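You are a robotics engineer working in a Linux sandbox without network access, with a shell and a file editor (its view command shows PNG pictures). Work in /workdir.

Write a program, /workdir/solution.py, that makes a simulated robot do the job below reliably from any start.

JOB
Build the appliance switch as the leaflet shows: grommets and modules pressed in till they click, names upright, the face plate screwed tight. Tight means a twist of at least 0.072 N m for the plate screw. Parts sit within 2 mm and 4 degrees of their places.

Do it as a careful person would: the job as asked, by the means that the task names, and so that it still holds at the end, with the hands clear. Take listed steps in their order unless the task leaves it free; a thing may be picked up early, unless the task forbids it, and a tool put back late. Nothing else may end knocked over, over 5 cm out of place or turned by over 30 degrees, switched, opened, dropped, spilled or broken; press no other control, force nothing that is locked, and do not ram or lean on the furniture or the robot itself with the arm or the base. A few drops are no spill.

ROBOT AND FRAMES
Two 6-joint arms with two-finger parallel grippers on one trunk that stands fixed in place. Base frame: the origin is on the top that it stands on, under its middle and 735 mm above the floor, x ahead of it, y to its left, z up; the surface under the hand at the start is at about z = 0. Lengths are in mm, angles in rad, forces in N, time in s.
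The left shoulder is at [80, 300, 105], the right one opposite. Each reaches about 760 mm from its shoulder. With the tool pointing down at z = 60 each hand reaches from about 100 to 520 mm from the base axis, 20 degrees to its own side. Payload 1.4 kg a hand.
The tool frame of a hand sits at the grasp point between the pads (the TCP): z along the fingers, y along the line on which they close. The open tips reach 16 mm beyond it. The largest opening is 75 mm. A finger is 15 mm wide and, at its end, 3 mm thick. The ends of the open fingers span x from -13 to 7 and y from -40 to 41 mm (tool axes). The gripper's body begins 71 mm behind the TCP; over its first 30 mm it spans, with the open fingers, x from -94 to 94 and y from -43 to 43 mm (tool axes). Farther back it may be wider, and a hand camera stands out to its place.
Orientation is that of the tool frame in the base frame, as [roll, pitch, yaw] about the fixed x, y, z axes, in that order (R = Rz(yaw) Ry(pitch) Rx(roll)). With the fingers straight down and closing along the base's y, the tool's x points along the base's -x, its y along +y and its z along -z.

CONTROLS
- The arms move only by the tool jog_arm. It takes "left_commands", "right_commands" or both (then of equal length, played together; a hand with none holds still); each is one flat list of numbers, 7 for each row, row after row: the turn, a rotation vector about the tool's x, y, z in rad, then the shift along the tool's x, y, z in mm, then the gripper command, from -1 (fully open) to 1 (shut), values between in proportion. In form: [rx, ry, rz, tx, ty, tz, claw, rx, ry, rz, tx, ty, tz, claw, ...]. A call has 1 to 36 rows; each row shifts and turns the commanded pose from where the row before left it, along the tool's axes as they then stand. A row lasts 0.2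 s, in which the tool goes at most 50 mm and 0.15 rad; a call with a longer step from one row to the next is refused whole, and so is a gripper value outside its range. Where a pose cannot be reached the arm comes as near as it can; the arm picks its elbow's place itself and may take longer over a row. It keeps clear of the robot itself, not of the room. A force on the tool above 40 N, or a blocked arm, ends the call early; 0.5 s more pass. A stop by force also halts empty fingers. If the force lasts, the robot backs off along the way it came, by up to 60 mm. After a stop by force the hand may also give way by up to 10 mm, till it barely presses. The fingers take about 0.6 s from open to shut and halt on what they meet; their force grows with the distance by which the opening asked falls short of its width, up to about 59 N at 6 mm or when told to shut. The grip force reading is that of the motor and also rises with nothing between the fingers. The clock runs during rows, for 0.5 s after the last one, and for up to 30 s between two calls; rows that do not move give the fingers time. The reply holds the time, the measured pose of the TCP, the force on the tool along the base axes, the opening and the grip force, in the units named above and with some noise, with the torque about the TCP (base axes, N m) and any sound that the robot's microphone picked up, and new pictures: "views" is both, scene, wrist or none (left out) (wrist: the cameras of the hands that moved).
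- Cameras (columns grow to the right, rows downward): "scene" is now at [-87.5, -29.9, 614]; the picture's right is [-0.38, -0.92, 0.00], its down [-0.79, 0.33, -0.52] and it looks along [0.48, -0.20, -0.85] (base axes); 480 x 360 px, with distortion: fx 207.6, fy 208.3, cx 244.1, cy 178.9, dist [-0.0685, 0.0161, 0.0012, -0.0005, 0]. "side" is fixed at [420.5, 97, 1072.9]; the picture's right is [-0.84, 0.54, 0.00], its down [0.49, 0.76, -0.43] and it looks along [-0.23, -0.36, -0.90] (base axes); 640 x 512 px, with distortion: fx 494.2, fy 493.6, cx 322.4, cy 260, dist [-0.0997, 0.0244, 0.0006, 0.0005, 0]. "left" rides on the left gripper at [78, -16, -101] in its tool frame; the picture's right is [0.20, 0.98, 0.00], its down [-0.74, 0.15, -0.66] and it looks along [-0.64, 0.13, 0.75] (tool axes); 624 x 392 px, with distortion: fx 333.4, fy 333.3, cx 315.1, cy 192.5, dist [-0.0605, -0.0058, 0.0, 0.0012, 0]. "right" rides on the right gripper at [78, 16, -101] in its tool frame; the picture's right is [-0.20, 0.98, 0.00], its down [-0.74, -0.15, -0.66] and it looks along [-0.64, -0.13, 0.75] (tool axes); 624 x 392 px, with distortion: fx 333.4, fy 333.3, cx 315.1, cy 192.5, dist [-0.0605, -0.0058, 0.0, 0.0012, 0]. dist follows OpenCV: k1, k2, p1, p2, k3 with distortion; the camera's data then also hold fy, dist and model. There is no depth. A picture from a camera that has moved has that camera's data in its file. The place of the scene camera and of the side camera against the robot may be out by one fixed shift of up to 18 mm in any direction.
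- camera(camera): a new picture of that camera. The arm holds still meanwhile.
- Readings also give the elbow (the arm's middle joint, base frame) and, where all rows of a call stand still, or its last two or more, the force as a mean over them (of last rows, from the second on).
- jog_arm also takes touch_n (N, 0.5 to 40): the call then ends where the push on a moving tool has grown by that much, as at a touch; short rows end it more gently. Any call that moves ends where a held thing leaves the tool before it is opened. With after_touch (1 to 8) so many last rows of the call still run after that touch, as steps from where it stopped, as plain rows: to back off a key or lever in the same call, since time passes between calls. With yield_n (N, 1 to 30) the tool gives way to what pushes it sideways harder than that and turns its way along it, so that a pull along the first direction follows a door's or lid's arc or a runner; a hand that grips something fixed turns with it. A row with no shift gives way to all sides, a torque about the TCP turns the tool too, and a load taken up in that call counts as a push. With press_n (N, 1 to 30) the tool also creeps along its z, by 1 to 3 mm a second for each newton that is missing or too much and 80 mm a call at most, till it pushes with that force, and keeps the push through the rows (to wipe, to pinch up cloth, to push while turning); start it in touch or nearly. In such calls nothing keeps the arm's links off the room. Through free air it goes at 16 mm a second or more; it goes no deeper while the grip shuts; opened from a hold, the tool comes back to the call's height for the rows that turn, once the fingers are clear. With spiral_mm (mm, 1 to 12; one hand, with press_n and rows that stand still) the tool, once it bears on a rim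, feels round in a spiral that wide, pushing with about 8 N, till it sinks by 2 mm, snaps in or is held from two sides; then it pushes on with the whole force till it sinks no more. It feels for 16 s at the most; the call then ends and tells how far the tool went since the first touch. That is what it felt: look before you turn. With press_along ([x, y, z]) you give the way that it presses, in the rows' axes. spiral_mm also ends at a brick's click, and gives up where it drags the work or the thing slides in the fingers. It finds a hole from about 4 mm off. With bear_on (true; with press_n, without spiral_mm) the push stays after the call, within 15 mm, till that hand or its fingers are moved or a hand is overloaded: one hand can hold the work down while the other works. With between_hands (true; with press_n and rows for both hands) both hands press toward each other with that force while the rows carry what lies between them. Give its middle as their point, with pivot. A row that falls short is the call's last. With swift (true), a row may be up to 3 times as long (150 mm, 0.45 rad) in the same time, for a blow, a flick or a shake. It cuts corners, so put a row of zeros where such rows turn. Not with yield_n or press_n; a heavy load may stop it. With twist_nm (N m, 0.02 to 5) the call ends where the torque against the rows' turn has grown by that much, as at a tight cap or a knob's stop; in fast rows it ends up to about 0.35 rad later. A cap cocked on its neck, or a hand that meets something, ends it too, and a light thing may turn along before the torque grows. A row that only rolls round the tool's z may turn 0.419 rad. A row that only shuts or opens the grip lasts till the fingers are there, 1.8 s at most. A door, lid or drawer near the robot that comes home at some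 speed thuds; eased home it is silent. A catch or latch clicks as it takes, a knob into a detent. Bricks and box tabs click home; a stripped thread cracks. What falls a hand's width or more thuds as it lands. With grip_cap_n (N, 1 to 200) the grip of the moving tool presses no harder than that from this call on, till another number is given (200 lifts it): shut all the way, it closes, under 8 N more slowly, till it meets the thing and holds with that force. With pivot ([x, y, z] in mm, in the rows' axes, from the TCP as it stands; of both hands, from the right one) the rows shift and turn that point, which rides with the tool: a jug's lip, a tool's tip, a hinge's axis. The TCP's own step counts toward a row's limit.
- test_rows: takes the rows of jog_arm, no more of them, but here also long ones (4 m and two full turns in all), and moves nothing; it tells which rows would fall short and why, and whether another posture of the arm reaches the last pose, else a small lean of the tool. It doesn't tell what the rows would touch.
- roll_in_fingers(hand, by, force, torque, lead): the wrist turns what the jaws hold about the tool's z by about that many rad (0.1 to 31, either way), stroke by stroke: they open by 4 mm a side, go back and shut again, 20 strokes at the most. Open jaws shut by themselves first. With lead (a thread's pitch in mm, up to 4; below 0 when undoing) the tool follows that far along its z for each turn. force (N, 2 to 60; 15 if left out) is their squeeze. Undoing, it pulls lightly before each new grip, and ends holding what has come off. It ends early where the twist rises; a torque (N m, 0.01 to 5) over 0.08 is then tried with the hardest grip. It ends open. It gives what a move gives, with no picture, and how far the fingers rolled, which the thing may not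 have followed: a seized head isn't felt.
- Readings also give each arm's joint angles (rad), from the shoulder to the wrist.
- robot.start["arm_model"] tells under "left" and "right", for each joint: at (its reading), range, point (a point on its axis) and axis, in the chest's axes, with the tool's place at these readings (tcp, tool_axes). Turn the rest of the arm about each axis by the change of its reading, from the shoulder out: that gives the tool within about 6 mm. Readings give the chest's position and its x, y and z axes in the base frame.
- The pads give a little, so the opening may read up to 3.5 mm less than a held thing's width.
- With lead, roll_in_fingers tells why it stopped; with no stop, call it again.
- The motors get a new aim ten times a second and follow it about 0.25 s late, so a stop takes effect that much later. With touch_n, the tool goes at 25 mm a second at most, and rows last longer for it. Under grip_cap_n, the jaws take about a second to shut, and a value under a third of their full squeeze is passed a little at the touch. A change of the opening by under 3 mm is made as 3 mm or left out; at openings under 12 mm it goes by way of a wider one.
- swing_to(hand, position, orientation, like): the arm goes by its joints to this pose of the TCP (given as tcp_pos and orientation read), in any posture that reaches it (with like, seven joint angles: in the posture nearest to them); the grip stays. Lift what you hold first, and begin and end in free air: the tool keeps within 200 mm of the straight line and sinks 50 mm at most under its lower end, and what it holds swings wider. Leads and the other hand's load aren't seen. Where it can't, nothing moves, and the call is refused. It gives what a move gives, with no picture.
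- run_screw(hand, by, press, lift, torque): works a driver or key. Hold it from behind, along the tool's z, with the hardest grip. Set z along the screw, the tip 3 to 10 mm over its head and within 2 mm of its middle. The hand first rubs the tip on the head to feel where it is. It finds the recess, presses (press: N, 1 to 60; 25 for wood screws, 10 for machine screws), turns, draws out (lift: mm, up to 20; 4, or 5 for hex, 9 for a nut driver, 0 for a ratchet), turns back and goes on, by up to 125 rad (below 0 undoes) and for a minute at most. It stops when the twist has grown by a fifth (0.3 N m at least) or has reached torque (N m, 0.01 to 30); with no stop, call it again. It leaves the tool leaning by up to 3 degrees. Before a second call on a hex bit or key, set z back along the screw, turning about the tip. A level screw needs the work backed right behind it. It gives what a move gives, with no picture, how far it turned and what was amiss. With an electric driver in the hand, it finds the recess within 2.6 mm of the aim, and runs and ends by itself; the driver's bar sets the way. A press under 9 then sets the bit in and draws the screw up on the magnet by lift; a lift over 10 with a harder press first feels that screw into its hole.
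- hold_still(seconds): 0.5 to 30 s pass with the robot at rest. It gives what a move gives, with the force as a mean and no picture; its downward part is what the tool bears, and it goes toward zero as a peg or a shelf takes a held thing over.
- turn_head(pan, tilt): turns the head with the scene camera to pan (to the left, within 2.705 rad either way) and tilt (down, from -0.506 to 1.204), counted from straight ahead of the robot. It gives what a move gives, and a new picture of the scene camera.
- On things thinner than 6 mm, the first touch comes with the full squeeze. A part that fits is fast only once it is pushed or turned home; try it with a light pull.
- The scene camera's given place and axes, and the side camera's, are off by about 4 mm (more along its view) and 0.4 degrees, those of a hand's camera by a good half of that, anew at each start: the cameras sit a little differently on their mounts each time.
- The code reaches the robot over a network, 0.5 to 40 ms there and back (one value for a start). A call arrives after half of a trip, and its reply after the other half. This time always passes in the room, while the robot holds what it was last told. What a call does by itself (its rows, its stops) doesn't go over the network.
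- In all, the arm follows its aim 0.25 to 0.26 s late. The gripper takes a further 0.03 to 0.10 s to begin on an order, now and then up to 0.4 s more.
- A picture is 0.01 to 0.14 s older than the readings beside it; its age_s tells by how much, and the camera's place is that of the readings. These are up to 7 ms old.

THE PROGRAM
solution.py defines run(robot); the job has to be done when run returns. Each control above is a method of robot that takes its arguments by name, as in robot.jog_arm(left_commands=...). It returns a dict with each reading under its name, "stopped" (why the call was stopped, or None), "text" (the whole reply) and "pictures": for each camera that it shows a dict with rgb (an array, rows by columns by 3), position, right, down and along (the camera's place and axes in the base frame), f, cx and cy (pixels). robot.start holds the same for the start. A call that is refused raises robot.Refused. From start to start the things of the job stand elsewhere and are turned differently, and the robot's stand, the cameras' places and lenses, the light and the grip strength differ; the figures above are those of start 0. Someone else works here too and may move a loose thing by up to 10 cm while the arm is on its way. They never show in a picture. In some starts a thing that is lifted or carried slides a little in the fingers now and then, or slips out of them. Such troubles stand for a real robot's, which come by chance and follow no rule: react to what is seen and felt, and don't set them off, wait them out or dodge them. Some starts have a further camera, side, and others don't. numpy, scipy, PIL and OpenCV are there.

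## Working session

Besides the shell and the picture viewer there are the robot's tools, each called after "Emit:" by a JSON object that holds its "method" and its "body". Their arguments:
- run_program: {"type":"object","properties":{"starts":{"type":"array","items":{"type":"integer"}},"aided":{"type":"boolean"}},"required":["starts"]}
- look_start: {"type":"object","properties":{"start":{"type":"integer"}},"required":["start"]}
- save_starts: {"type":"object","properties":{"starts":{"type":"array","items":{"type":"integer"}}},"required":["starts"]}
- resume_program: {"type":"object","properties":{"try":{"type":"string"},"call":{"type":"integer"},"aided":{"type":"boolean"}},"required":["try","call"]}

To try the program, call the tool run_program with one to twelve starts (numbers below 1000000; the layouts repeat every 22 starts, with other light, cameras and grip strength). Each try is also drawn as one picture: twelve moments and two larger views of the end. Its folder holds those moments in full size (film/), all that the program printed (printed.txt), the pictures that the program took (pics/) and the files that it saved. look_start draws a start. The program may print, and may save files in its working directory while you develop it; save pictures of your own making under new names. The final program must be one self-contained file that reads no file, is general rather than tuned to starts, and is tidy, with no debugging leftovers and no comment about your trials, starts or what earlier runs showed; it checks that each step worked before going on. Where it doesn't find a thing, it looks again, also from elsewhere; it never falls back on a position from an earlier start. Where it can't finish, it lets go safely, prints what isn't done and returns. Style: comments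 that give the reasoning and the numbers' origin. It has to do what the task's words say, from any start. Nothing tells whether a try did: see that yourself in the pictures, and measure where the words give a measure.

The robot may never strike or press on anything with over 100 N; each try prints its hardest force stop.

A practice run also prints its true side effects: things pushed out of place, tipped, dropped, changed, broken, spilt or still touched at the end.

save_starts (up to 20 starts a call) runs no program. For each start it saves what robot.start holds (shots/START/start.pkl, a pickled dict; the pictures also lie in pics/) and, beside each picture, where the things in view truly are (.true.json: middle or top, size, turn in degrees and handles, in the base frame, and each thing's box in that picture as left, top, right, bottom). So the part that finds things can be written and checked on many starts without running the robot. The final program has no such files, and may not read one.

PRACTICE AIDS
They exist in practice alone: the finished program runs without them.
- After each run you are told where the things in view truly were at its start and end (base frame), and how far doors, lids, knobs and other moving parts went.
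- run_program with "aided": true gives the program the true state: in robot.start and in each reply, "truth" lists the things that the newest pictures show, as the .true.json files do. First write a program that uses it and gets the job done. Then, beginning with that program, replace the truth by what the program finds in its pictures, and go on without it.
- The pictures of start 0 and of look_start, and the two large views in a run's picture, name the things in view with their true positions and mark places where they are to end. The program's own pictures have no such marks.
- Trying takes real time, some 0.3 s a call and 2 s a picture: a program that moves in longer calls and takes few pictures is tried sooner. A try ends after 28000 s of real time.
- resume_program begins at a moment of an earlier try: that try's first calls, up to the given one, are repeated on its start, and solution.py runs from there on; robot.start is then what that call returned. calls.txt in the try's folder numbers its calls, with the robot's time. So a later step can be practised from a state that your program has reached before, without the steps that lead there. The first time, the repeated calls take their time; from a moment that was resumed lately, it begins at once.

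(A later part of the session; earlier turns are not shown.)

View /workdir/v/a.png

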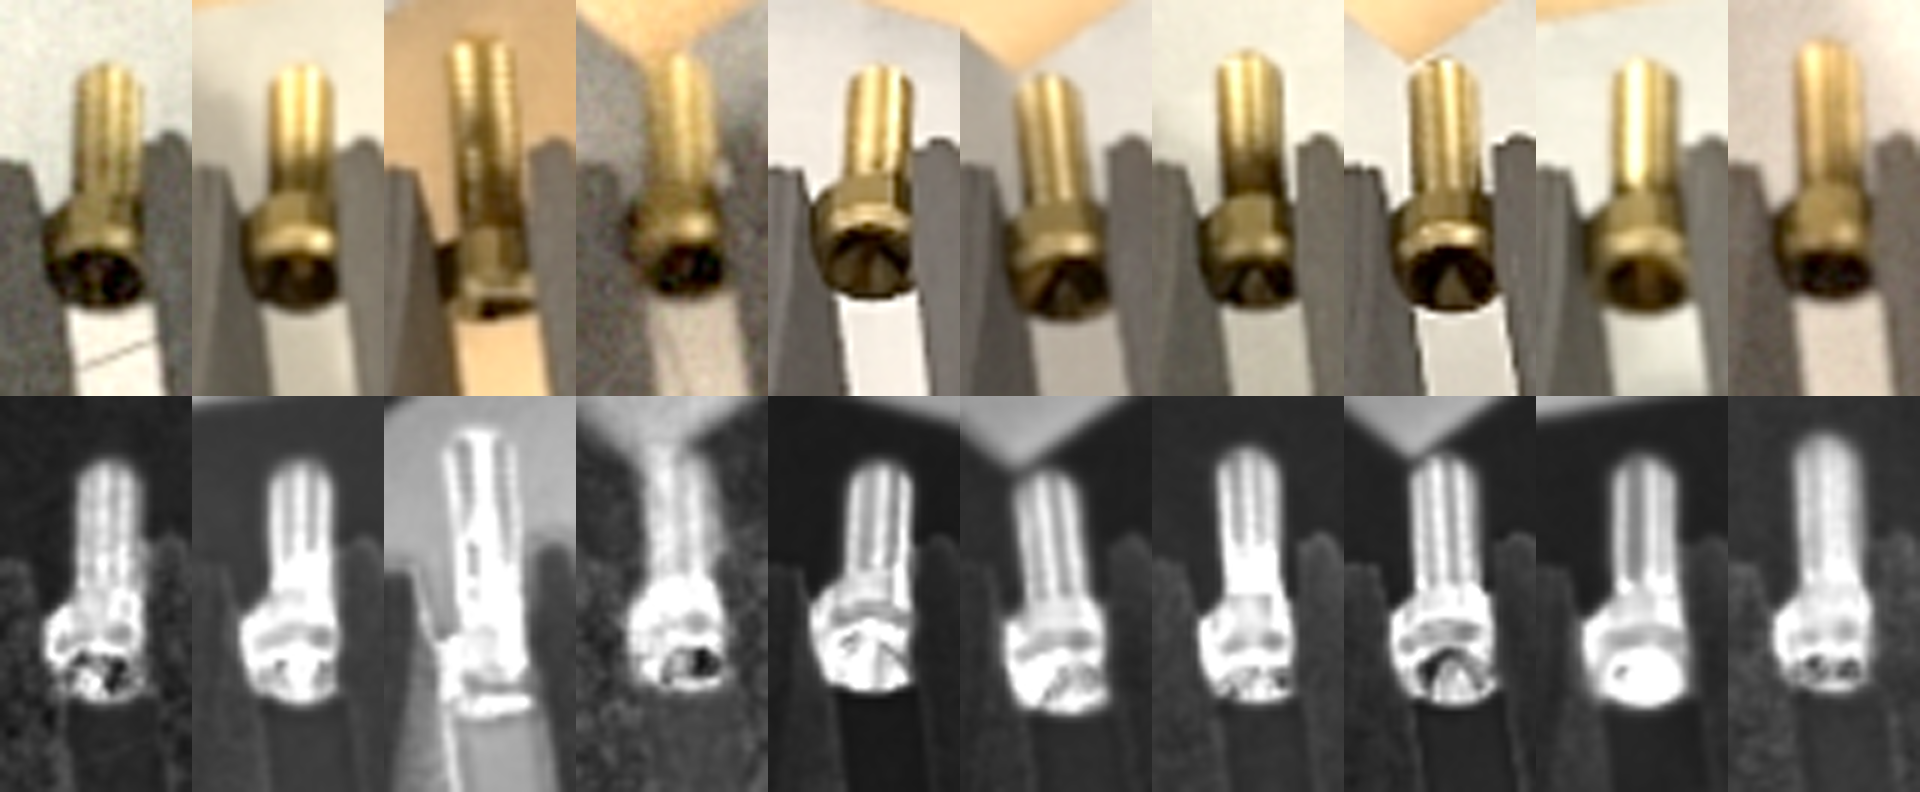

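```bash
cd /workdir && wc -l src/*.py && cat src/a_geometry.py src/b_arm.py
```

```text
   88 src/a_geometry.py
  307 src/b_arm.py
  201 src/c_vision.py
  158 src/d_shapes.py
  168 src/e_eye.py
  285 src/f_table.py
  610 src/g_build.py
 1817 total
"""Builds the appliance switch with the right arm, guided by that arm's hand camera."""
import itertools
from functools import lru_cache, partial

import cv2
import numpy as np
from scipy import ndimage, optimize
from scipy.spatial.transform import Rotation


class Failed(Exception):
    """A step that did not work; the message says what was seen or felt."""


# ---------------------------------------------------------------------------------------------
# Poses: 4 x 4 matrices, in mm and rad
# ---------------------------------------------------------------------------------------------

def turn(vector):
    return cv2.Rodrigues(np.asarray(vector, float))[0]


def pose(position=(0, 0, 0), rotation=None):
    T = np.eye(4)
    T[:3, 3] = position
    if rotation is not None:
        T[:3, :3] = rotation
    return T


def flat(x=0, y=0, z=0, yaw=0):
    return pose((x, y, z), turn([0, 0, yaw]))


def inverse(T):
    return pose(-T[:3, :3].T @ T[:3, 3], T[:3, :3].T)


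def apply(T, points):
    return np.asarray(points, float) @ T[:3, :3].T + T[:3, 3]


def from_step(step):
    """The pose for six numbers: a shift and a rotation vector."""
    return pose(step[:3], turn(step[3:]))


def to_step(T):
    return np.r_[T[:3, 3], Rotation.from_matrix(T[:3, :3]).as_rotvec()]


def gap(goal, now):
    """The shift and the turn, in base axes, that lead from one pose to another."""
    return np.r_[goal[:3, 3] - now[:3, 3], to_step(goal @ inverse(now))[3:]]


def moved(T, x=0, y=0, z=0):
    return pose((x, y, z)) @ T


def at_height(T, z):
    return moved(T, z=z - T[2, 3])


def yaw_of(T):
    return np.arctan2(T[1, 0], T[0, 0])


def tilt_of(T):
    return np.arccos(np.clip(T[2, 2], -1, 1))


def wrap(angle, period=2 * np.pi):
    return (angle + period / 2) % period - period / 2


def heading(angle):
    return np.array([np.cos(angle), np.sin(angle)])


def apart(A, B):
    """The distance of two poses, seen from above."""
    return np.linalg.norm(A[:2, 3] - B[:2, 3])


def hand_at(x, y, z, yaw, lean=0.0):
    """The tool pointing down, its camera looking along yaw; lean swings the tips that way."""
    return flat(x, y, z, yaw) @ pose(rotation=turn([0, np.pi - lean, 0]))


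# ---------------------------------------------------------------------------------------------
# The arm
# ---------------------------------------------------------------------------------------------

JOINTS = [0, 1, 3, 4, 5, 6]                                 # the third of the seven never moves
STIFFNESS = np.array([80, 80, 80, 10, 10, 10]) * 1e3        # N mm/rad: force read over lag read
FRICTION = np.array([5, 10, 11, 11, 7, 6]) * 1e-3           # rad by which a moving joint trails
MOST_SAG = 0.014                                            # rad; more than that is no sag but a touch


def eased(rows):
    """Shares of a way, slow at both ends and nowhere faster than in so many even rows."""
    rows = int(np.ceil(rows * np.pi / 2)) + 1
    return (1 - np.cos(np.arange(1, rows + 1) * np.pi / rows)) / 2


class Chain:
    """The arm's kinematics, from robot.start["arm_model"]."""

    def __init__(self, start, side):
        model, chest = start["arm_model"][side], np.array(start["chest position"])
        self.rest = np.array(model["at"])[JOINTS]
        self.limits = np.array(model["range"])[JOINTS]
        self.points = np.array(model["point"])[JOINTS] + chest
        axes = np.array(model["axis"])[JOINTS]
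        self.axes = axes / np.linalg.norm(axes, axis=1, keepdims=True)
        self.tool = pose(model["tcp"] + chest,
                         Rotation.from_matrix(np.transpose(model["tool_axes"])).as_matrix())

    def forward(self, q):
        """The tool's pose and its Jacobian."""
        R, t, axes, points = np.eye(3), np.zeros(3), [], []
        for axis, point, angle in zip(self.axes, self.points, q - self.rest):
            axes.append(R @ axis)
            points.append(R @ point + t)
            R = R @ turn(axis * angle)
            t = points[-1] - R @ point
        T = pose(t, R) @ self.tool
        return T, np.vstack([np.cross(axes, T[:3, 3] - points).T, np.transpose(axes)])

    def solve(self, goal, q):
        """The joint angles near q that give this pose, or None."""
        for _ in range(40):
            T, J = self.forward(q)
            step = np.linalg.lstsq(J, gap(goal, T), rcond=None)[0]
            if abs(step).max() < 1e-5:
                return q
            q = q + step * min(1, 0.3 / abs(step).max())
        return None


class Arm:
    """Moves the hand to true poses in spite of joint offsets, sag and friction.

    A joint comes to rest short of its aim by sag + friction in the way it last went. The sag is
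    tracked from move to move and both are added to the aim. Since rows are steps from the last
    commanded pose, that pose is kept here as well.
    """

    def __init__(self, robot, side):
        self.robot, self.side = robot, side
        self.chain = Chain(robot.start, side)
        self.axis = self.chain.points[0, :2]        # where the arm's first joint stands
        self.offsets = np.zeros(6)                  # true joint angle minus reading
        self.sag = np.zeros(6)
        self.ring = 290                             # how far from its axis the hand swings freely
        self.claw = -1.0
        self.heard = ""
        self.read(robot.start)
        self.aim = self.q.copy()

    def read(self, reply):
        """Takes in a reply. Joint and pose readings are merged, each weighed by its noise."""
        self.reply = reply
        q = np.array(reply[self.side + "_joint angles"])[JOINTS]
        told = pose(reply[self.side + "_tcp_pos"],
                    Rotation.from_euler("xyz", reply[self.side + "_orientation"]).as_matrix())
        T, J = self.chain.forward(q)
        weight = 1 / np.array([0.15] * 3 + [1.5e-3] * 3)
        rows = np.vstack([J * weight[:, None], np.eye(6) / 0.7e-3])
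        self.q = q + np.linalg.lstsq(rows, np.r_[gap(told, T) * weight, np.zeros(6)], rcond=None)[0]
        self.opening = reply[self.side + "_opening"]
        self.heard += str(reply.get("heard", ""))

    @property
    def tool(self):
        return self.chain.forward(self.q + self.offsets)[0]

    def joints_for(self, goal, near=None, margin=0.02):
        """The readings at which the hand truly has this pose, or None if it is out of reach."""
        if near is None:
            # The posture at the start, swung toward the goal and rolled to its yaw.
            bearing = np.arctan2(*(goal[:2, 3] - self.axis)[::-1])
            near = np.r_[bearing, self.chain.rest[1:5], wrap(bearing - yaw_of(goal) + np.pi)]
        q = self.chain.solve(goal, near + self.offsets)
        if q is None:
            return None
        q = q - self.offsets
        low, high = self.chain.limits.T
        return q if ((q > low + margin) & (q < high - margin)).all() else None

    def outline(self, T, opening):
        """Points on the hand at T, and on the wrist's motor: 168 mm behind the TCP that sticks out
        from the roll axis by 100 mm, always away from the arm's foot."""
        hub = apply(T, (-44, 0, -168))
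        side = np.r_[heading(np.arctan2(*(hub[:2] - self.axis)[::-1]) + np.pi / 2), 0]
        axes = np.array([np.cross(T[:3, 2], side), side, T[:3, 2]])
        motor = np.array(list(itertools.product(range(0, 106, 15), (-34, -12, 12, 34), (-34, 34))))
        return np.vstack([apply(T, hand_points(opening)), hub + motor @ axes])

    def leaned(self, goal):
        """The pose with the tips swung outward as far as the wrist's range makes necessary."""
        out = goal[:2, 3] - self.axis
        hinge = np.array([out[1], -out[0], 0]) / np.linalg.norm(out)
        for lean in np.arange(0, 0.9, 0.03):
            T = pose(goal[:3, 3], turn(lean * hinge) @ goal[:3, :3])
            if self.joints_for(T, margin=0.035) is not None:
                return T
        raise Failed("a pose is out of reach")

    def rows(self, aims):
        """The rows through these joint aims, as jog_arm takes them; a still row is exactly zero."""
        poses = [self.chain.forward(aim)[0] for aim in [self.aim, *aims]]
        steps = [to_step(inverse(a) @ b).round(7) for a, b in zip(poses, poses[1:])]
        return {self.side + "_commands": [float(value) for step in steps
                                          for value in (*step[3:], *step[:3], self.claw)]}

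    def send(self, aims, **options):
        """Plays a list of joint aims, one to a row."""
        for first in range(0, len(aims), 36):
            some = aims[first:first + 36]
            self.read(self.robot.jog_arm(**self.rows(some), **options))
            if self.reply["stopped"] or any("out of reach" in key for key in self.reply):
                self.aim = self.q.copy()
                raise Failed(self.reply["stopped"] or "a pose was out of reach")
            self.aim = some[-1]

    def anchor(self):
        """Makes the commanded pose known again, as it shifts a little whenever the hand bears on
        something. swing_to is the one control that sets it outright."""
        self.aim = self.q + self.sag
        T = self.chain.forward(self.aim)[0]
        self.read(self.robot.swing_to(
            hand=self.side, position=T[:3, 3].tolist(),
            orientation=Rotation.from_matrix(T[:3, :3]).as_euler("xyz").tolist(),
            like=self.reply[self.side + "_joint angles"]))

    def path(self, start, goal, pace, q):
        """Joint angles along a straight line, eased at both ends, at most pace mm to a row."""
        step = gap(goal, start)
        rows = max(np.linalg.norm(step[:3]) / pace, np.linalg.norm(step[3:]) / min(0.13, pace / 200))
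        path = []
        for share in eased(rows):
            q = self.joints_for(pose(start[:3, 3] + share * step[:3],
                                     turn(share * step[3:]) @ start[:3, :3]), q)
            if q is None:
                raise Failed("a pose on the way is out of reach")
            path.append(q)
        return path

    def move(self, *goals, pace=40, learn=True, **options):
        """Goes through these poses along straight lines."""
        start, path = self.tool, [self.q]
        for goal in goals:
            path += self.path(start, goal, pace, path[-1])
            start = goal
        self.follow(path, learn, **options)

    def swing(self, start, end):
        """Joint angles straight from one posture to another, eased at both ends."""
        poses = [self.chain.forward(q)[0] for q in np.linspace(start, end, 11)]
        steps = np.array([to_step(inverse(a) @ b) for a, b in zip(poses, poses[1:])])
        rows = 10 * max(np.linalg.norm(steps[:, :3], axis=1).max() / 40,
                        np.linalg.norm(steps[:, 3:], axis=1).max() / 0.13)
        return [start + share * (end - start) for share in eased(rows)]

    def way_out(self, T, height):
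        """The poses that lead from T up to a height and in to where the arm can swing freely."""
        way = [T]
        if T[2, 3] < height - 3:
            way.append(self.leaned(at_height(T, height)))
        if self.reach(T) > self.ring + 1:
            way.append(self.leaned(self.drawn_in(way[-1], self.ring)))
        return way

    def reach(self, T):
        return np.linalg.norm(T[:2, 3] - self.axis)

    def drawn_in(self, T, reach):
        return moved(T, *((T[:2, 3] - self.axis) * min(0, reach / self.reach(T) - 1)))

    def route(self, goal, height=105):
        """The way to a pose over the top of what is on the table, the TCP at this height or more."""
        start, goal, path = self.tool, self.leaned(goal), [self.q]
        out, back = self.way_out(start, height), self.way_out(goal, height)[::-1]
        for a, b in zip(out, out[1:]):
            path += self.path(a, b, 40, path[-1])
        path += self.swing(path[-1], self.joints_for(back[0]))
        for a, b in zip(back, back[1:]):
            path += self.path(a, b, 40, path[-1])
        return path

    def travel(self, goal, height=105):
        self.follow(self.route(goal, height))

    def keeps_off_itself(self, goal):
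        """Asks the robot whether it can go there. It only ever minds poses near the arm's foot."""
        if self.reach(goal) > 200:
            return True
        path = self.route(self.drawn_in(goal, self.reach(goal) - 4))
        aims = [path[k] + self.sag for k in np.linspace(0, len(path) - 1, 12).astype(int)]
        return "fall short" not in self.robot.test_rows(**self.rows(aims))["text"]

    def follow(self, path, learn=True, **options):
        """Plays a path of joint angles. In touch with things, learn is to be off."""
        lag, aims, ways = self.aim - self.q - self.sag, [], np.zeros(6)
        for before, q in zip(path, path[1:]):
            # A joint that turns about first has to be led through its friction; one that hardly
            # moves keeps its lag, as breaking it loose would only scatter it.
            share = np.clip(abs(q - before) / 0.004, 0, 1)
            lag = lag + share * (np.sign(q - before) * FRICTION * 0.8 - lag)
            ways = ways + share * (np.sign(q - before) - ways)
            aims.append(q + self.sag + np.clip(lag, -1.5 * FRICTION, 1.5 * FRICTION))
        self.send(aims, **options)
        if learn:
            self.learn(0.3 * abs(ways) * (self.aim - self.q - self.sag - ways * FRICTION))

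    def learn(self, change):
        self.sag = np.clip(self.sag + change, -MOST_SAG, MOST_SAG)

    def shake(self, q, used=True):
        """Brings the joints in use to q by a dying shake, which frees them from their friction."""
        aim = np.where(used, q + self.sag, self.aim)
        swing = FRICTION * [1, 1, -1, 1, 1, 1] * used       # the elbow against shoulder and wrist
        way = self.swing(self.aim, aim) if abs(aim - self.aim).max() > 0.04 else []
        self.send(way + [aim + swing * size * (-1) ** k for k, size in enumerate(np.linspace(2.8, 0.9, 10))]
                  + [aim])
        self.learn(0.6 * (self.aim - self.q - self.sag) * used)

    def jacobian(self, point):
        """For a point that rides with the tool."""
        T, J = self.chain.forward(self.q + self.offsets)
        J[:3] += np.cross(J[3:].T, T[:3, :3] @ point).T
        return J

    def settle(self, goal, point=(0, 0, 0), within=0.45, above=8.0, afresh=True):
        """Stops above a goal pose, on the arc on which sink() then brings a point of the tool to
        within so many mm of where the goal has it."""
        allowed = np.array([within, within, 2.5, 0.015, 0.015, 0.008])
        target = self.joints_for(goal, self.q)
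        if target is None:
            raise Failed("a pose is out of reach")
        target[1] += above / self.jacobian(point)[2, 1]
        if afresh:
            self.shake(target)
        for _ in range(7):
            # What is left of an error once the shoulder has brought the point down, and the height.
            J = self.jacobian(point)
            J = (J - np.outer(J[:, 1] * [1, 1, 0, 1, 1, 1], J[2]) / J[2, 1]) / allowed[:, None]
            error = J @ (target - self.q)
            if abs(error).max() < 1:
                return
            # Each joint that is shaken comes to rest some 1.5 mrad off: use those that leave least.
            options = []
            for used in map(np.array, itertools.product((False, True), repeat=6)):
                if used.any():
                    change = np.zeros(6)
                    change[used] = np.linalg.lstsq(J[:, used], error, rcond=None)[0]
                    left = np.sum((error - J @ change) ** 2) + np.sum((1.2e-3 * J[:, used]) ** 2)
                    options.append((left + 0.01 * used.sum() + np.sum((change / 0.03) ** 2), change, used))
            _, change, used = min(options, key=lambda option: option[0])
            self.shake(self.q + change, used)

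    def sink(self, depth, point=(0, 0, 0)):
        """Lowers the hand by the shoulder alone. The other joints stay stuck, so the line is kept."""
        change = -depth / self.jacobian(point)[2, 1]
        aim = self.aim.copy()
        aim[1] = self.q[1] + self.sag[1] + change + np.sign(change) * FRICTION[1]
        rows = 2 + int(abs(depth) / 3)
        self.send([self.aim + (aim - self.aim) * (k + 1) / rows for k in range(rows)])

    def level(self, height, within=0.8):
        """Brings the TCP to a height that it is near already, unless something is in the way."""
        sag = self.sag
        for _ in range(5):
            if abs(self.tool[2, 3] - height) < within:
                return
            self.sink(self.tool[2, 3] - height)
            self.learn(np.eye(6)[1] * 0.7 * np.clip(height - self.tool[2, 3], -2, 2) / self.jacobian((0, 0, 0))[2, 1])
        self.sag = sag

    def lag_for(self, force, point=(0, 0, 0)):
        """How far the aims must lie beyond the joints for this force at a point of the tool."""
        return self.jacobian(point)[:3].T @ force / STIFFNESS

    def ramp(self, aim, rows):
        self.send([self.aim + (aim - self.aim) * (k + 1) / rows for k in range(rows)])

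    def ask(self, opening):
        """Sets the opening in mm for the rows to come; 0 is the hardest grip."""
        self.claw = float(np.clip(1 - opening / 37.5, -1, 1))

    def grip(self, opening):
        self.ask(opening)
        self.send([self.aim])
```

```bash
cd /workdir && cat src/c_vision.py src/d_shapes.py
```

```text
# ---------------------------------------------------------------------------------------------
# Seeing: shapes are lists of edge points, laid over a picture and fitted to its edges
# ---------------------------------------------------------------------------------------------

class Shape:
    """Points on a thing's edges with the edges' directions, and the blocks that may hide them."""

    def __init__(self, *parts):
        self.points, self.along, self.facing = (np.zeros((0, 3)) for _ in range(3))
        self.blocks = []                            # (pose, half size)
        for shape, T in parts:
            self.add(apply(T, shape.points), shape.along @ T[:3, :3].T, shape.facing @ T[:3, :3].T)
            self.blocks += [(T @ B, half) for B, half in shape.blocks]

    def add(self, points, along, facing=(0, 0, 0)):
        self.points = np.vstack([self.points, points])
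        self.along = np.vstack([self.along, np.broadcast_to(along, points.shape)])
        self.facing = np.vstack([self.facing, np.broadcast_to(facing, points.shape)])

    def line(self, a, b, count, trim=1.5, facing=(0, 0, 0)):
        """The ends are left out: corners are rounded and blurred."""
        a, b = np.array(a, float), np.array(b, float)
        length = np.linalg.norm(b - a)
        way, piece = (b - a) / length, (length - 2 * trim) / count
        self.add(a + np.outer(trim + (np.arange(count) + 0.5) * piece, way), way * piece, facing)

    def rectangle(self, x, y, z, half_x, half_y, spacing):
        corners = [(x + a * half_x, y + b * half_y, z) for a, b in ((-1, -1), (1, -1), (1, 1), (-1, 1))]
        for a, b, half in zip(corners, corners[1:] + corners[:1], (half_x, half_y) * 2):
            self.line(a, b, max(2, round(2 * half / spacing)))

    def circle(self, x, y, z, radius, count, front_only=False):
        angle = np.arange(count) * 2 * np.pi / count
        out = np.c_[np.cos(angle), np.sin(angle), np.zeros(count)]
        self.add(np.array([x, y, z]) + radius * out, np.cross([0, 0, 0.3 * radius], out), out * front_only)

    def block(self, xs, ys, zs):
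        spans = np.array([xs, ys, zs], float)
        self.blocks.append((pose(spans.mean(1)), abs(spans[:, 1] - spans[:, 0]) / 2))

    def hides(self, points, eye):
        """Which points lie behind a block. Blocks are taken 0.15 mm smaller to spare their edges."""
        hidden = np.zeros(len(points), bool)
        for B, half in self.blocks:
            back = inverse(B)
            start = apply(back, points)
            ray = apply(back, eye) - start + 1e-9
            a, b = (0.15 - half - start) / ray, (half - 0.15 - start) / ray
            hidden |= np.maximum(np.minimum(a, b).max(1), 0) < np.minimum(np.maximum(a, b).min(1), 1)
        return hidden

    def seen_from(self, eye):
        return ~self.hides(self.points, eye) & (((eye - self.points) * self.facing).sum(1) >= 0)


class View:
    """A picture, the camera's pose, and what stands in front of the things."""

    def __init__(self, picture, camera):
        self.image = picture["rgb"].astype(np.float32) / 255
        self.focal = np.array([picture["f"], picture.get("fy", picture["f"])])
        self.centre = np.array([picture["cx"], picture["cy"]])
        self.lens = np.array(picture.get("dist", np.zeros(5)), float)
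        self.camera = camera
        self.free = np.ones(self.image.shape[:2], np.uint8)

    def pixels(self, points):
        """Where points given in the camera's frame show (OpenCV's lens model)."""
        xy = points[..., :2] / np.maximum(points[..., 2:], 1.0)
        x, y = xy[..., :1], xy[..., 1:]
        r2 = np.minimum(x * x + y * y, 2.5)         # the model folds back far outside the picture
        k1, k2, p1, p2, k3 = self.lens
        skew = np.concatenate([2 * p1 * x * y + p2 * (r2 + 2 * x * x),
                               p1 * (r2 + 2 * y * y) + 2 * p2 * x * y], -1)
        return (xy * (1 + r2 * (k1 + r2 * (k2 + r2 * k3))) + skew) * self.focal + self.centre

    def project(self, points):
        return self.pixels(apply(inverse(self.camera), points))

    def cover(self, points, margin=3):
        """Marks the outline of these points, grown by margin pixels, as not to be used."""
        hull = cv2.convexHull(np.clip(self.project(points), -3000, 3000).round().astype(np.int32))
        cv2.fillConvexPoly(self.free, hull, 0)
        cv2.polylines(self.free, [hull], True, 0, 2 * margin)

    def is_free(self, pixels, border=3):
        u, v = np.moveaxis(np.clip(pixels, -1, 9999).round().astype(int), -1, 0)
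        rows, columns = self.free.shape
        inside = (u >= border) & (u < columns - border) & (v >= border) & (v < rows - border)
        return inside & (self.free[v * inside, u * inside] > 0)

    def sample(self, pixels):
        grid = pixels.reshape(len(pixels), -1, 2).astype(np.float32)
        values = cv2.remap(self.image, grid, None, cv2.INTER_CUBIC, borderMode=cv2.BORDER_REPLICATE)
        return values.reshape(*pixels.shape[:-1], 3)

    def colours(self, points):
        """The colours at those of the points that show."""
        pixels = self.project(points)
        return self.sample(pixels)[self.is_free(pixels)]

    def visible(self, shape, T, front=None):
        """The numbers of the shape's points that show, with the shape at T."""
        eye, points = self.camera[:3, 3], apply(T, shape.points)
        shown = self.is_free(self.project(points)) & shape.seen_from(apply(inverse(T), eye))
        if front is not None:
            shown &= ~front.hides(points, eye)
        return np.nonzero(shown)[0]

    def edges(self, points, along, reach):
        """For each edge point: the normal, the nearest clear edge within reach pixels along that
        normal, and that edge's contrast."""
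        pixels = self.project(points)
        tangent = self.project(points + along / 2) - self.project(points - along / 2)
        normal = tangent[:, ::-1] * [1, -1] / (np.linalg.norm(tangent, axis=1, keepdims=True) + 1e-9)
        steps = np.arange(-reach - 1.5, reach + 1.51, 0.5)
        profile = self.sample(pixels[:, None, None] + normal[:, None, None] * steps[:, None, None]
                              + tangent[:, None, None] * np.linspace(-0.4, 0.4, 5)[:, None]).mean(2)
        slope = np.linalg.norm(profile[:, 2:] - profile[:, :-2], axis=2)
        peak = (slope[:, 1:-1] > slope[:, :-2]) & (slope[:, 1:-1] >= slope[:, 2:])
        contrast = peak * slope[:, 1:-1] / (np.linalg.norm(profile[:, 2:-2], axis=2) + 0.1)
        steps = steps[2:-2]
        best = (np.minimum(contrast, 0.2) * np.exp(-0.5 * (steps / (0.6 * reach)) ** 2)).argmax(1)
        each = np.arange(len(points))
        a, b, c = (slope[each, best + k] for k in range(3))
        shift = steps[best] + 0.25 * (a - c) / np.minimum(a - 2 * b + c, -1e-6)   # parabola's top
        return normal, pixels + normal * np.clip(shift, -reach, reach)[:, None], contrast[each, best]


class Fit:
    """A shape fitted to a view's edges, starting from a guess.

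    spread holds the guess's standard deviations (three shifts, three turns, the shape's axes).
    The result: pose; known, the inverse covariance that the edges alone give; shown, the share of
    the shape's edge points that are in view; match, the share of those that lie on an edge.
    """

    def __init__(self, view, shape, guess, spread, reaches=(6, 4, 3, 2), front=None):
        self.pose, self.known, self.match = guess, np.zeros((6, 6)), 0.0
        prior = np.diag(1 / np.square(spread))
        nudges = np.array([0.01] * 3 + [1e-4] * 3)
        for reach in reaches:
            shown = view.visible(shape, self.pose, front)
            eye = apply(inverse(self.pose), view.camera[:3, 3])
            self.shown = len(shown) / max(1, shape.seen_from(eye).sum())
            if len(shown) < 6:
                self.match = 0.0
                return
            points = shape.points[shown]
            normal, found, contrast = view.edges(apply(self.pose, points),
                                                 shape.along[shown] @ self.pose[:3, :3].T, reach)

            def misses(T):
                return ((view.project(apply(T, points)) - found) * normal).sum(1)

            for _ in range(3):
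                miss = misses(self.pose)
                J = np.transpose([misses(self.pose @ from_step(step)) - miss
                                  for step in np.diag(nudges)]) / nudges
                # An edge is good to about 0.4 px; faint and far-off ones count for less.
                weight = np.clip((contrast - 0.015) / 0.08, 0, 1) / (1 + (miss / (0.2 * reach)) ** 2) / 0.4 ** 2
                self.known = J.T @ (J * weight[:, None])
                pull = J.T @ (weight * miss) + prior @ to_step(inverse(guess) @ self.pose)
                self.pose = self.pose @ from_step(-np.linalg.solve(self.known + prior, pull))
            self.match = np.mean((abs(misses(self.pose)) < 0.9) & (contrast > 0.025))


def search(view, shape, around, radius, yaws, cell=1.5, count=1, least=0.15):
    """Tries the shape at all places within radius of a pose, in that pose's plane, and turned by
    all yaws. Gives the best places' (score, pose), where 1 is an edge under every point.

    The picture is redrawn as seen from above for each height at which the shape has level edges.
    Edge directions are kept as complex numbers of twice their angle, so that dark-to-light and
    light-to-dark agree and crossing edges count against a place.
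    """
    level = abs(shape.along[:, 2]) < 0.3 * np.linalg.norm(shape.along, axis=1)
    points, along = shape.points[level], shape.along[level]
    heights = np.round(points[:, 2] / cell) * cell
    rim, half = int(np.linalg.norm(points[:, :2], axis=1).max() / cell) + 1, int(radius / cell)
    steps, size = np.arange(-half - rim, half + rim + 1) * cell, 2 * half + 1
    fields = {}
    for height in set(heights):
        pixels = view.project(apply(around, np.stack(np.broadcast_arrays(steps[:, None], steps, height), -1)))
        top = cv2.GaussianBlur(np.sqrt(np.maximum(view.sample(pixels), 0)), (0, 0), 0.7)
        slope = (cv2.Sobel(top, -1, 0, 1) + 1j * cv2.Sobel(top, -1, 1, 0)).astype(np.complex64)
        field = (slope ** 2).sum(2) / ((abs(slope) ** 2).sum(2) + 0.15 ** 2) * view.is_free(pixels)
        fields[height] = ndimage.gaussian_filter(field, 0.6)
    eye = apply(inverse(around), view.camera[:3, 3])
    scores = np.zeros((len(yaws), size, size), np.float32)
    for score, yaw in zip(scores, yaws):
        seen = shape.seen_from(apply(flat(yaw=-yaw), eye))[level]
        cells = np.round(apply(flat(yaw=yaw), points[seen])[:, :2] / cell).astype(int) + rim
        phases = -np.exp(-2j * (np.arctan2(along[seen, 1], along[seen, 0]) + yaw)) / seen.sum()
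        for (i, j), height, phase in zip(cells, heights[seen], phases.astype(np.complex64)):
            score += (fields[height][i:i + size, j:j + size] * phase).real
    best = scores.max(0)
    peaks = np.argwhere((best == ndimage.maximum_filter(best, int(16 / cell) | 1)) & (best > least))
    return [(best[i, j], around @ flat((i - half) * cell, (j - half) * cell, 0, yaws[scores[:, i, j].argmax()]))
            for i, j in sorted(peaks, key=lambda peak: -best[tuple(peak)])[:count]]


# ---------------------------------------------------------------------------------------------
# The things. Sizes are measured from close pictures. Each frame lies in the middle of the thing's
# underside, with x toward the leaflet's top; the box's lies on the table under it.
# ---------------------------------------------------------------------------------------------

FLOOR, LEDGE, RIM = 22.0, 48.0, 60.0        # heights in the box
THICK = 8.0                                 # of yokes and plate
RAILS = 18.0                                # the height at which they are laid out
ROWS = (32.0, -32.0)                        # x of the top and the bottom row
WINDOWS = (40.5, 13.5, -13.5, -40.5)        # y of a row's places, left to right
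HOLES = ((12.0, 28.0), (12.0, -28.0))       # for the grommets
POSTS = (60.3, -60.3)                       # y of the screws' posts and of the pins
BEZEL = (17.0, 28.6)                        # a module's white part, over its foot
FLANGE = (7.0, 16.0)                        # a grommet's wide part, over its foot
TIPS = 15.5                                 # the fingertips' reach beyond the TCP


def box_shape():
    box = Shape()
    box.rectangle(0, 0, 2, 114.9, 114.9, 10)                    # mat
    box.rectangle(0, 0, 20, 100, 100, 8)                        # board
    box.line((88, -100, 20), (88, 100, 20), 24)                 # red stripe
    for height, half in ((20, 69.65), (59.6, 69.65), (59.6, 67.3)):
        box.rectangle(0, 0, height, half, half, 8)              # walls
    box.block((-100, 100), (-100, 100), (2, 20))
    box.block((-67.3, 67.3), (-67.3, 67.3), (20, FLOOR))
    for side, (x, y), post in zip((1, -1), HOLES, POSTS):
        box.circle(x, y, FLOOR, 10, 20)
        box.circle(0, post, RIM, 5.1, 12)
        box.line((-67.3, 54.6 * side, 47.8), (67.3, 54.6 * side, 47.8), 18)
        wall = (67.3 * side, 69.65 * side)
        box.block((-69.65, 69.65), wall, (20, 59.6))
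        box.block(wall, (-69.65, 69.65), (20, 59.6))
        box.block((-67.3, 67.3), (54.6 * side, 67.3 * side), (45.8, 47.8))
    return box


def frame_shape(half_x, half_y, windows, window_half, hole):
    """A flat part with windows in a line and a hole at each end."""
    frame = Shape()
    for height in (0.3, THICK - 0.3):                           # the edges are slightly rounded
        frame.rectangle(0, 0, height, half_x, half_y, 8)
        for x, y in windows:
            frame.rectangle(x, y, height, *window_half, 7)
    for y in POSTS:
        frame.circle(0, y, THICK - 0.3, hole, 8)
    for axis, half in enumerate((half_x, half_y)):
        middles = sorted({window[axis] for window in windows})
        ends = [-half] + [m + s * window_half[axis] for m in middles for s in (-1, 1)] + [half]
        for bar in zip(ends[::2], ends[1::2]):
            spans = [(-half_x, half_x), (-half_y, half_y), (0.3, THICK - 0.3)]
            spans[axis] = bar
            frame.block(*spans)
    return frame


def module_shape():
    module, (low, high) = Shape(), BEZEL
    for height in BEZEL:
        module.rectangle(0, 0, height, 19.05, 12.3, 6)
    module.rectangle(0, 0, 0, 17.1, 10.85, 6)
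    for a, b in itertools.product((-1, 1), repeat=2):
        module.line((17.1 * a, 10.85 * b, 0), (17.1 * a, 10.85 * b, low), 3)
    # The rocker lies flat at first and then rises toward the name. On the side that faces the
    # camera its outline is where it meets the bezel, on the other side it is its upper edge.
    crest = [(-14, high + 1.5), (-3.5, high + 1.5), (6.2, high + 4.9)]
    for side in (-1, 1):
        module.line((-14, 9.1 * side, high), (6.2, 9.1 * side, high), 4, facing=(0, side, 0))
        for (x0, z0), (x1, z1) in zip(crest, crest[1:]):
            module.line((x0, 9.1 * side, z0), (x1, 9.1 * side, z1), 2, 1, facing=(0, -side, 0))
    for (x, z), side in ((crest[0], -1), (crest[2], 1)):
        module.line((x, -9.1, high), (x, 9.1, high), 3, facing=(side, 0, 0))
        module.line((x, -9.1, z), (x, 9.1, z), 3, facing=(-side, 0, 0))
    module.block((-19.05, 19.05), (-12.3, 12.3), BEZEL)
    module.block((-17.1, 17.1), (-10.85, 10.85), (0, low))
    module.block((0, 6.2), (-9.1, 9.1), (high, high + 3.5))
    return module


def grommet_shape():
    grommet, (low, high) = Shape(), FLANGE
    grommet.circle(0, 0, high, 6.8, 12)                         # bore
    grommet.circle(0, 0, high, 11.02, 24)                       # top, chamfered
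    grommet.circle(0, 0, 13.8, 12.91, 24)
    grommet.circle(0, 0, low, 12.91, 24, front_only=True)
    grommet.circle(0, 0, 0, 9.43, 16, front_only=True)          # stem
    for k, (radius, top) in itertools.product(range(4), ((11.6, high), (12.9, 13.8))):
        half = np.array([radius / np.sqrt(2)] * 2 + [(top - low) / 2])
        grommet.blocks.append((flat(0, 0, (top + low) / 2, k * np.pi / 8), half))
    return grommet


def screw_shape():
    """The shank, as it shows to a camera that looks along its y. The fingers hide the head."""
    screw = Shape()
    for side in (-1, 1):
        screw.line((2.05 * side, 0, 0), (2.05 * side, 0, 13), 6, 0.5)
    screw.circle(0, 0, 0, 2.05, 8, front_only=True)
    screw.circle(0, 0, 16, 4.5, 12, front_only=True)
    screw.block((-1.5, 1.5), (-1.5, 1.5), (0, 16))
    return screw


def cuboid_shape(half_x, half_y, height):
    cuboid = Shape()
    for z in (0.2, height - 0.2):
        cuboid.rectangle(0, 0, z, half_x, half_y, 6)
    for x, y in itertools.product((-half_x, half_x), (-half_y, half_y)):
        cuboid.line((x, y, 0), (x, y, height), round(height / 10))
    cuboid.block((-half_x, half_x), (-half_y, half_y), (0, height))
    return cuboid


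def finger_edges(opening, eye):
    """The fingers' outlines in the tool's frame. The inner one shows only from beside it."""
    fingers = Shape()
    for side in (-1, 1):
        tip, nail, knee, root, far_tip, far_root = (np.array([
            (5.02, 0.05, 14.59), (5.9, 2.7, 14.68), (6.21, 7.55, -13.25), (6.38, 25.51, -56.35),
            (-7.86, -0.18, 11.97), (-49.33, 2.12, -36.19)]) + [0, opening / 2, 0]) * [1, side, 1]
        fingers.line(tip, nail, 1, 0.5)
        fingers.line(nail, knee, 6)
        fingers.line(knee, root, 8, 3)
        if side * (tip[1] - eye[1]) > 8:
            fingers.line(tip, far_tip, 2)
            fingers.line(far_tip, far_root, 10, 3)
    return fingers


def hand_hulls(opening):
    """Convex pieces that enclose the fingers and their carriage, in the tool's frame."""
    hulls = [list(itertools.product((-90, -5), (-62, 62), (-75, -60)))]
    # Cuts through a finger: its far side (x), its thickness (y) and where the cut lies (z).
    cuts = ((-7, 2.9, TIPS), (-30, 7.6, -13.3), (-70, 25.5, -56.4), (-70, 25.5, -71))
    for side, pair in itertools.product((-1, 1), zip(cuts, cuts[1:])):
        hulls.append([(x, side * (opening / 2 + y), z) for far, thick, z in pair
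                      for x in (6.3, far) for y in (0, thick)])
    return hulls


@lru_cache
def hand_points(opening):
    """Points on the fingers and on the gripper's body with its camera, in the tool's frame."""
    body = list(itertools.product((-94, 105), (-58, 58), (-140, -71)))
    return np.vstack([np.linspace(a, b, 10) for hull in hand_hulls(opening)[1:] + [body]
                      for a, b in itertools.combinations(hull, 2)])


BOX = box_shape()
YOKE = frame_shape(24, 65.5, [(0, y) for y in WINDOWS], (17.4, 11.4), 2.4)
PLATE = frame_shape(73, 73, [(x, 0) for x in ROWS], (19.8, 53.5), 2.7)
MODULE = module_shape()
GROMMET = grommet_shape()
SCREW = screw_shape()
BLOCK = cuboid_shape(15, 35, 20)            # the screws stand in it
STAND = cuboid_shape(35, 52.5, 70)          # the driver stands in it
```

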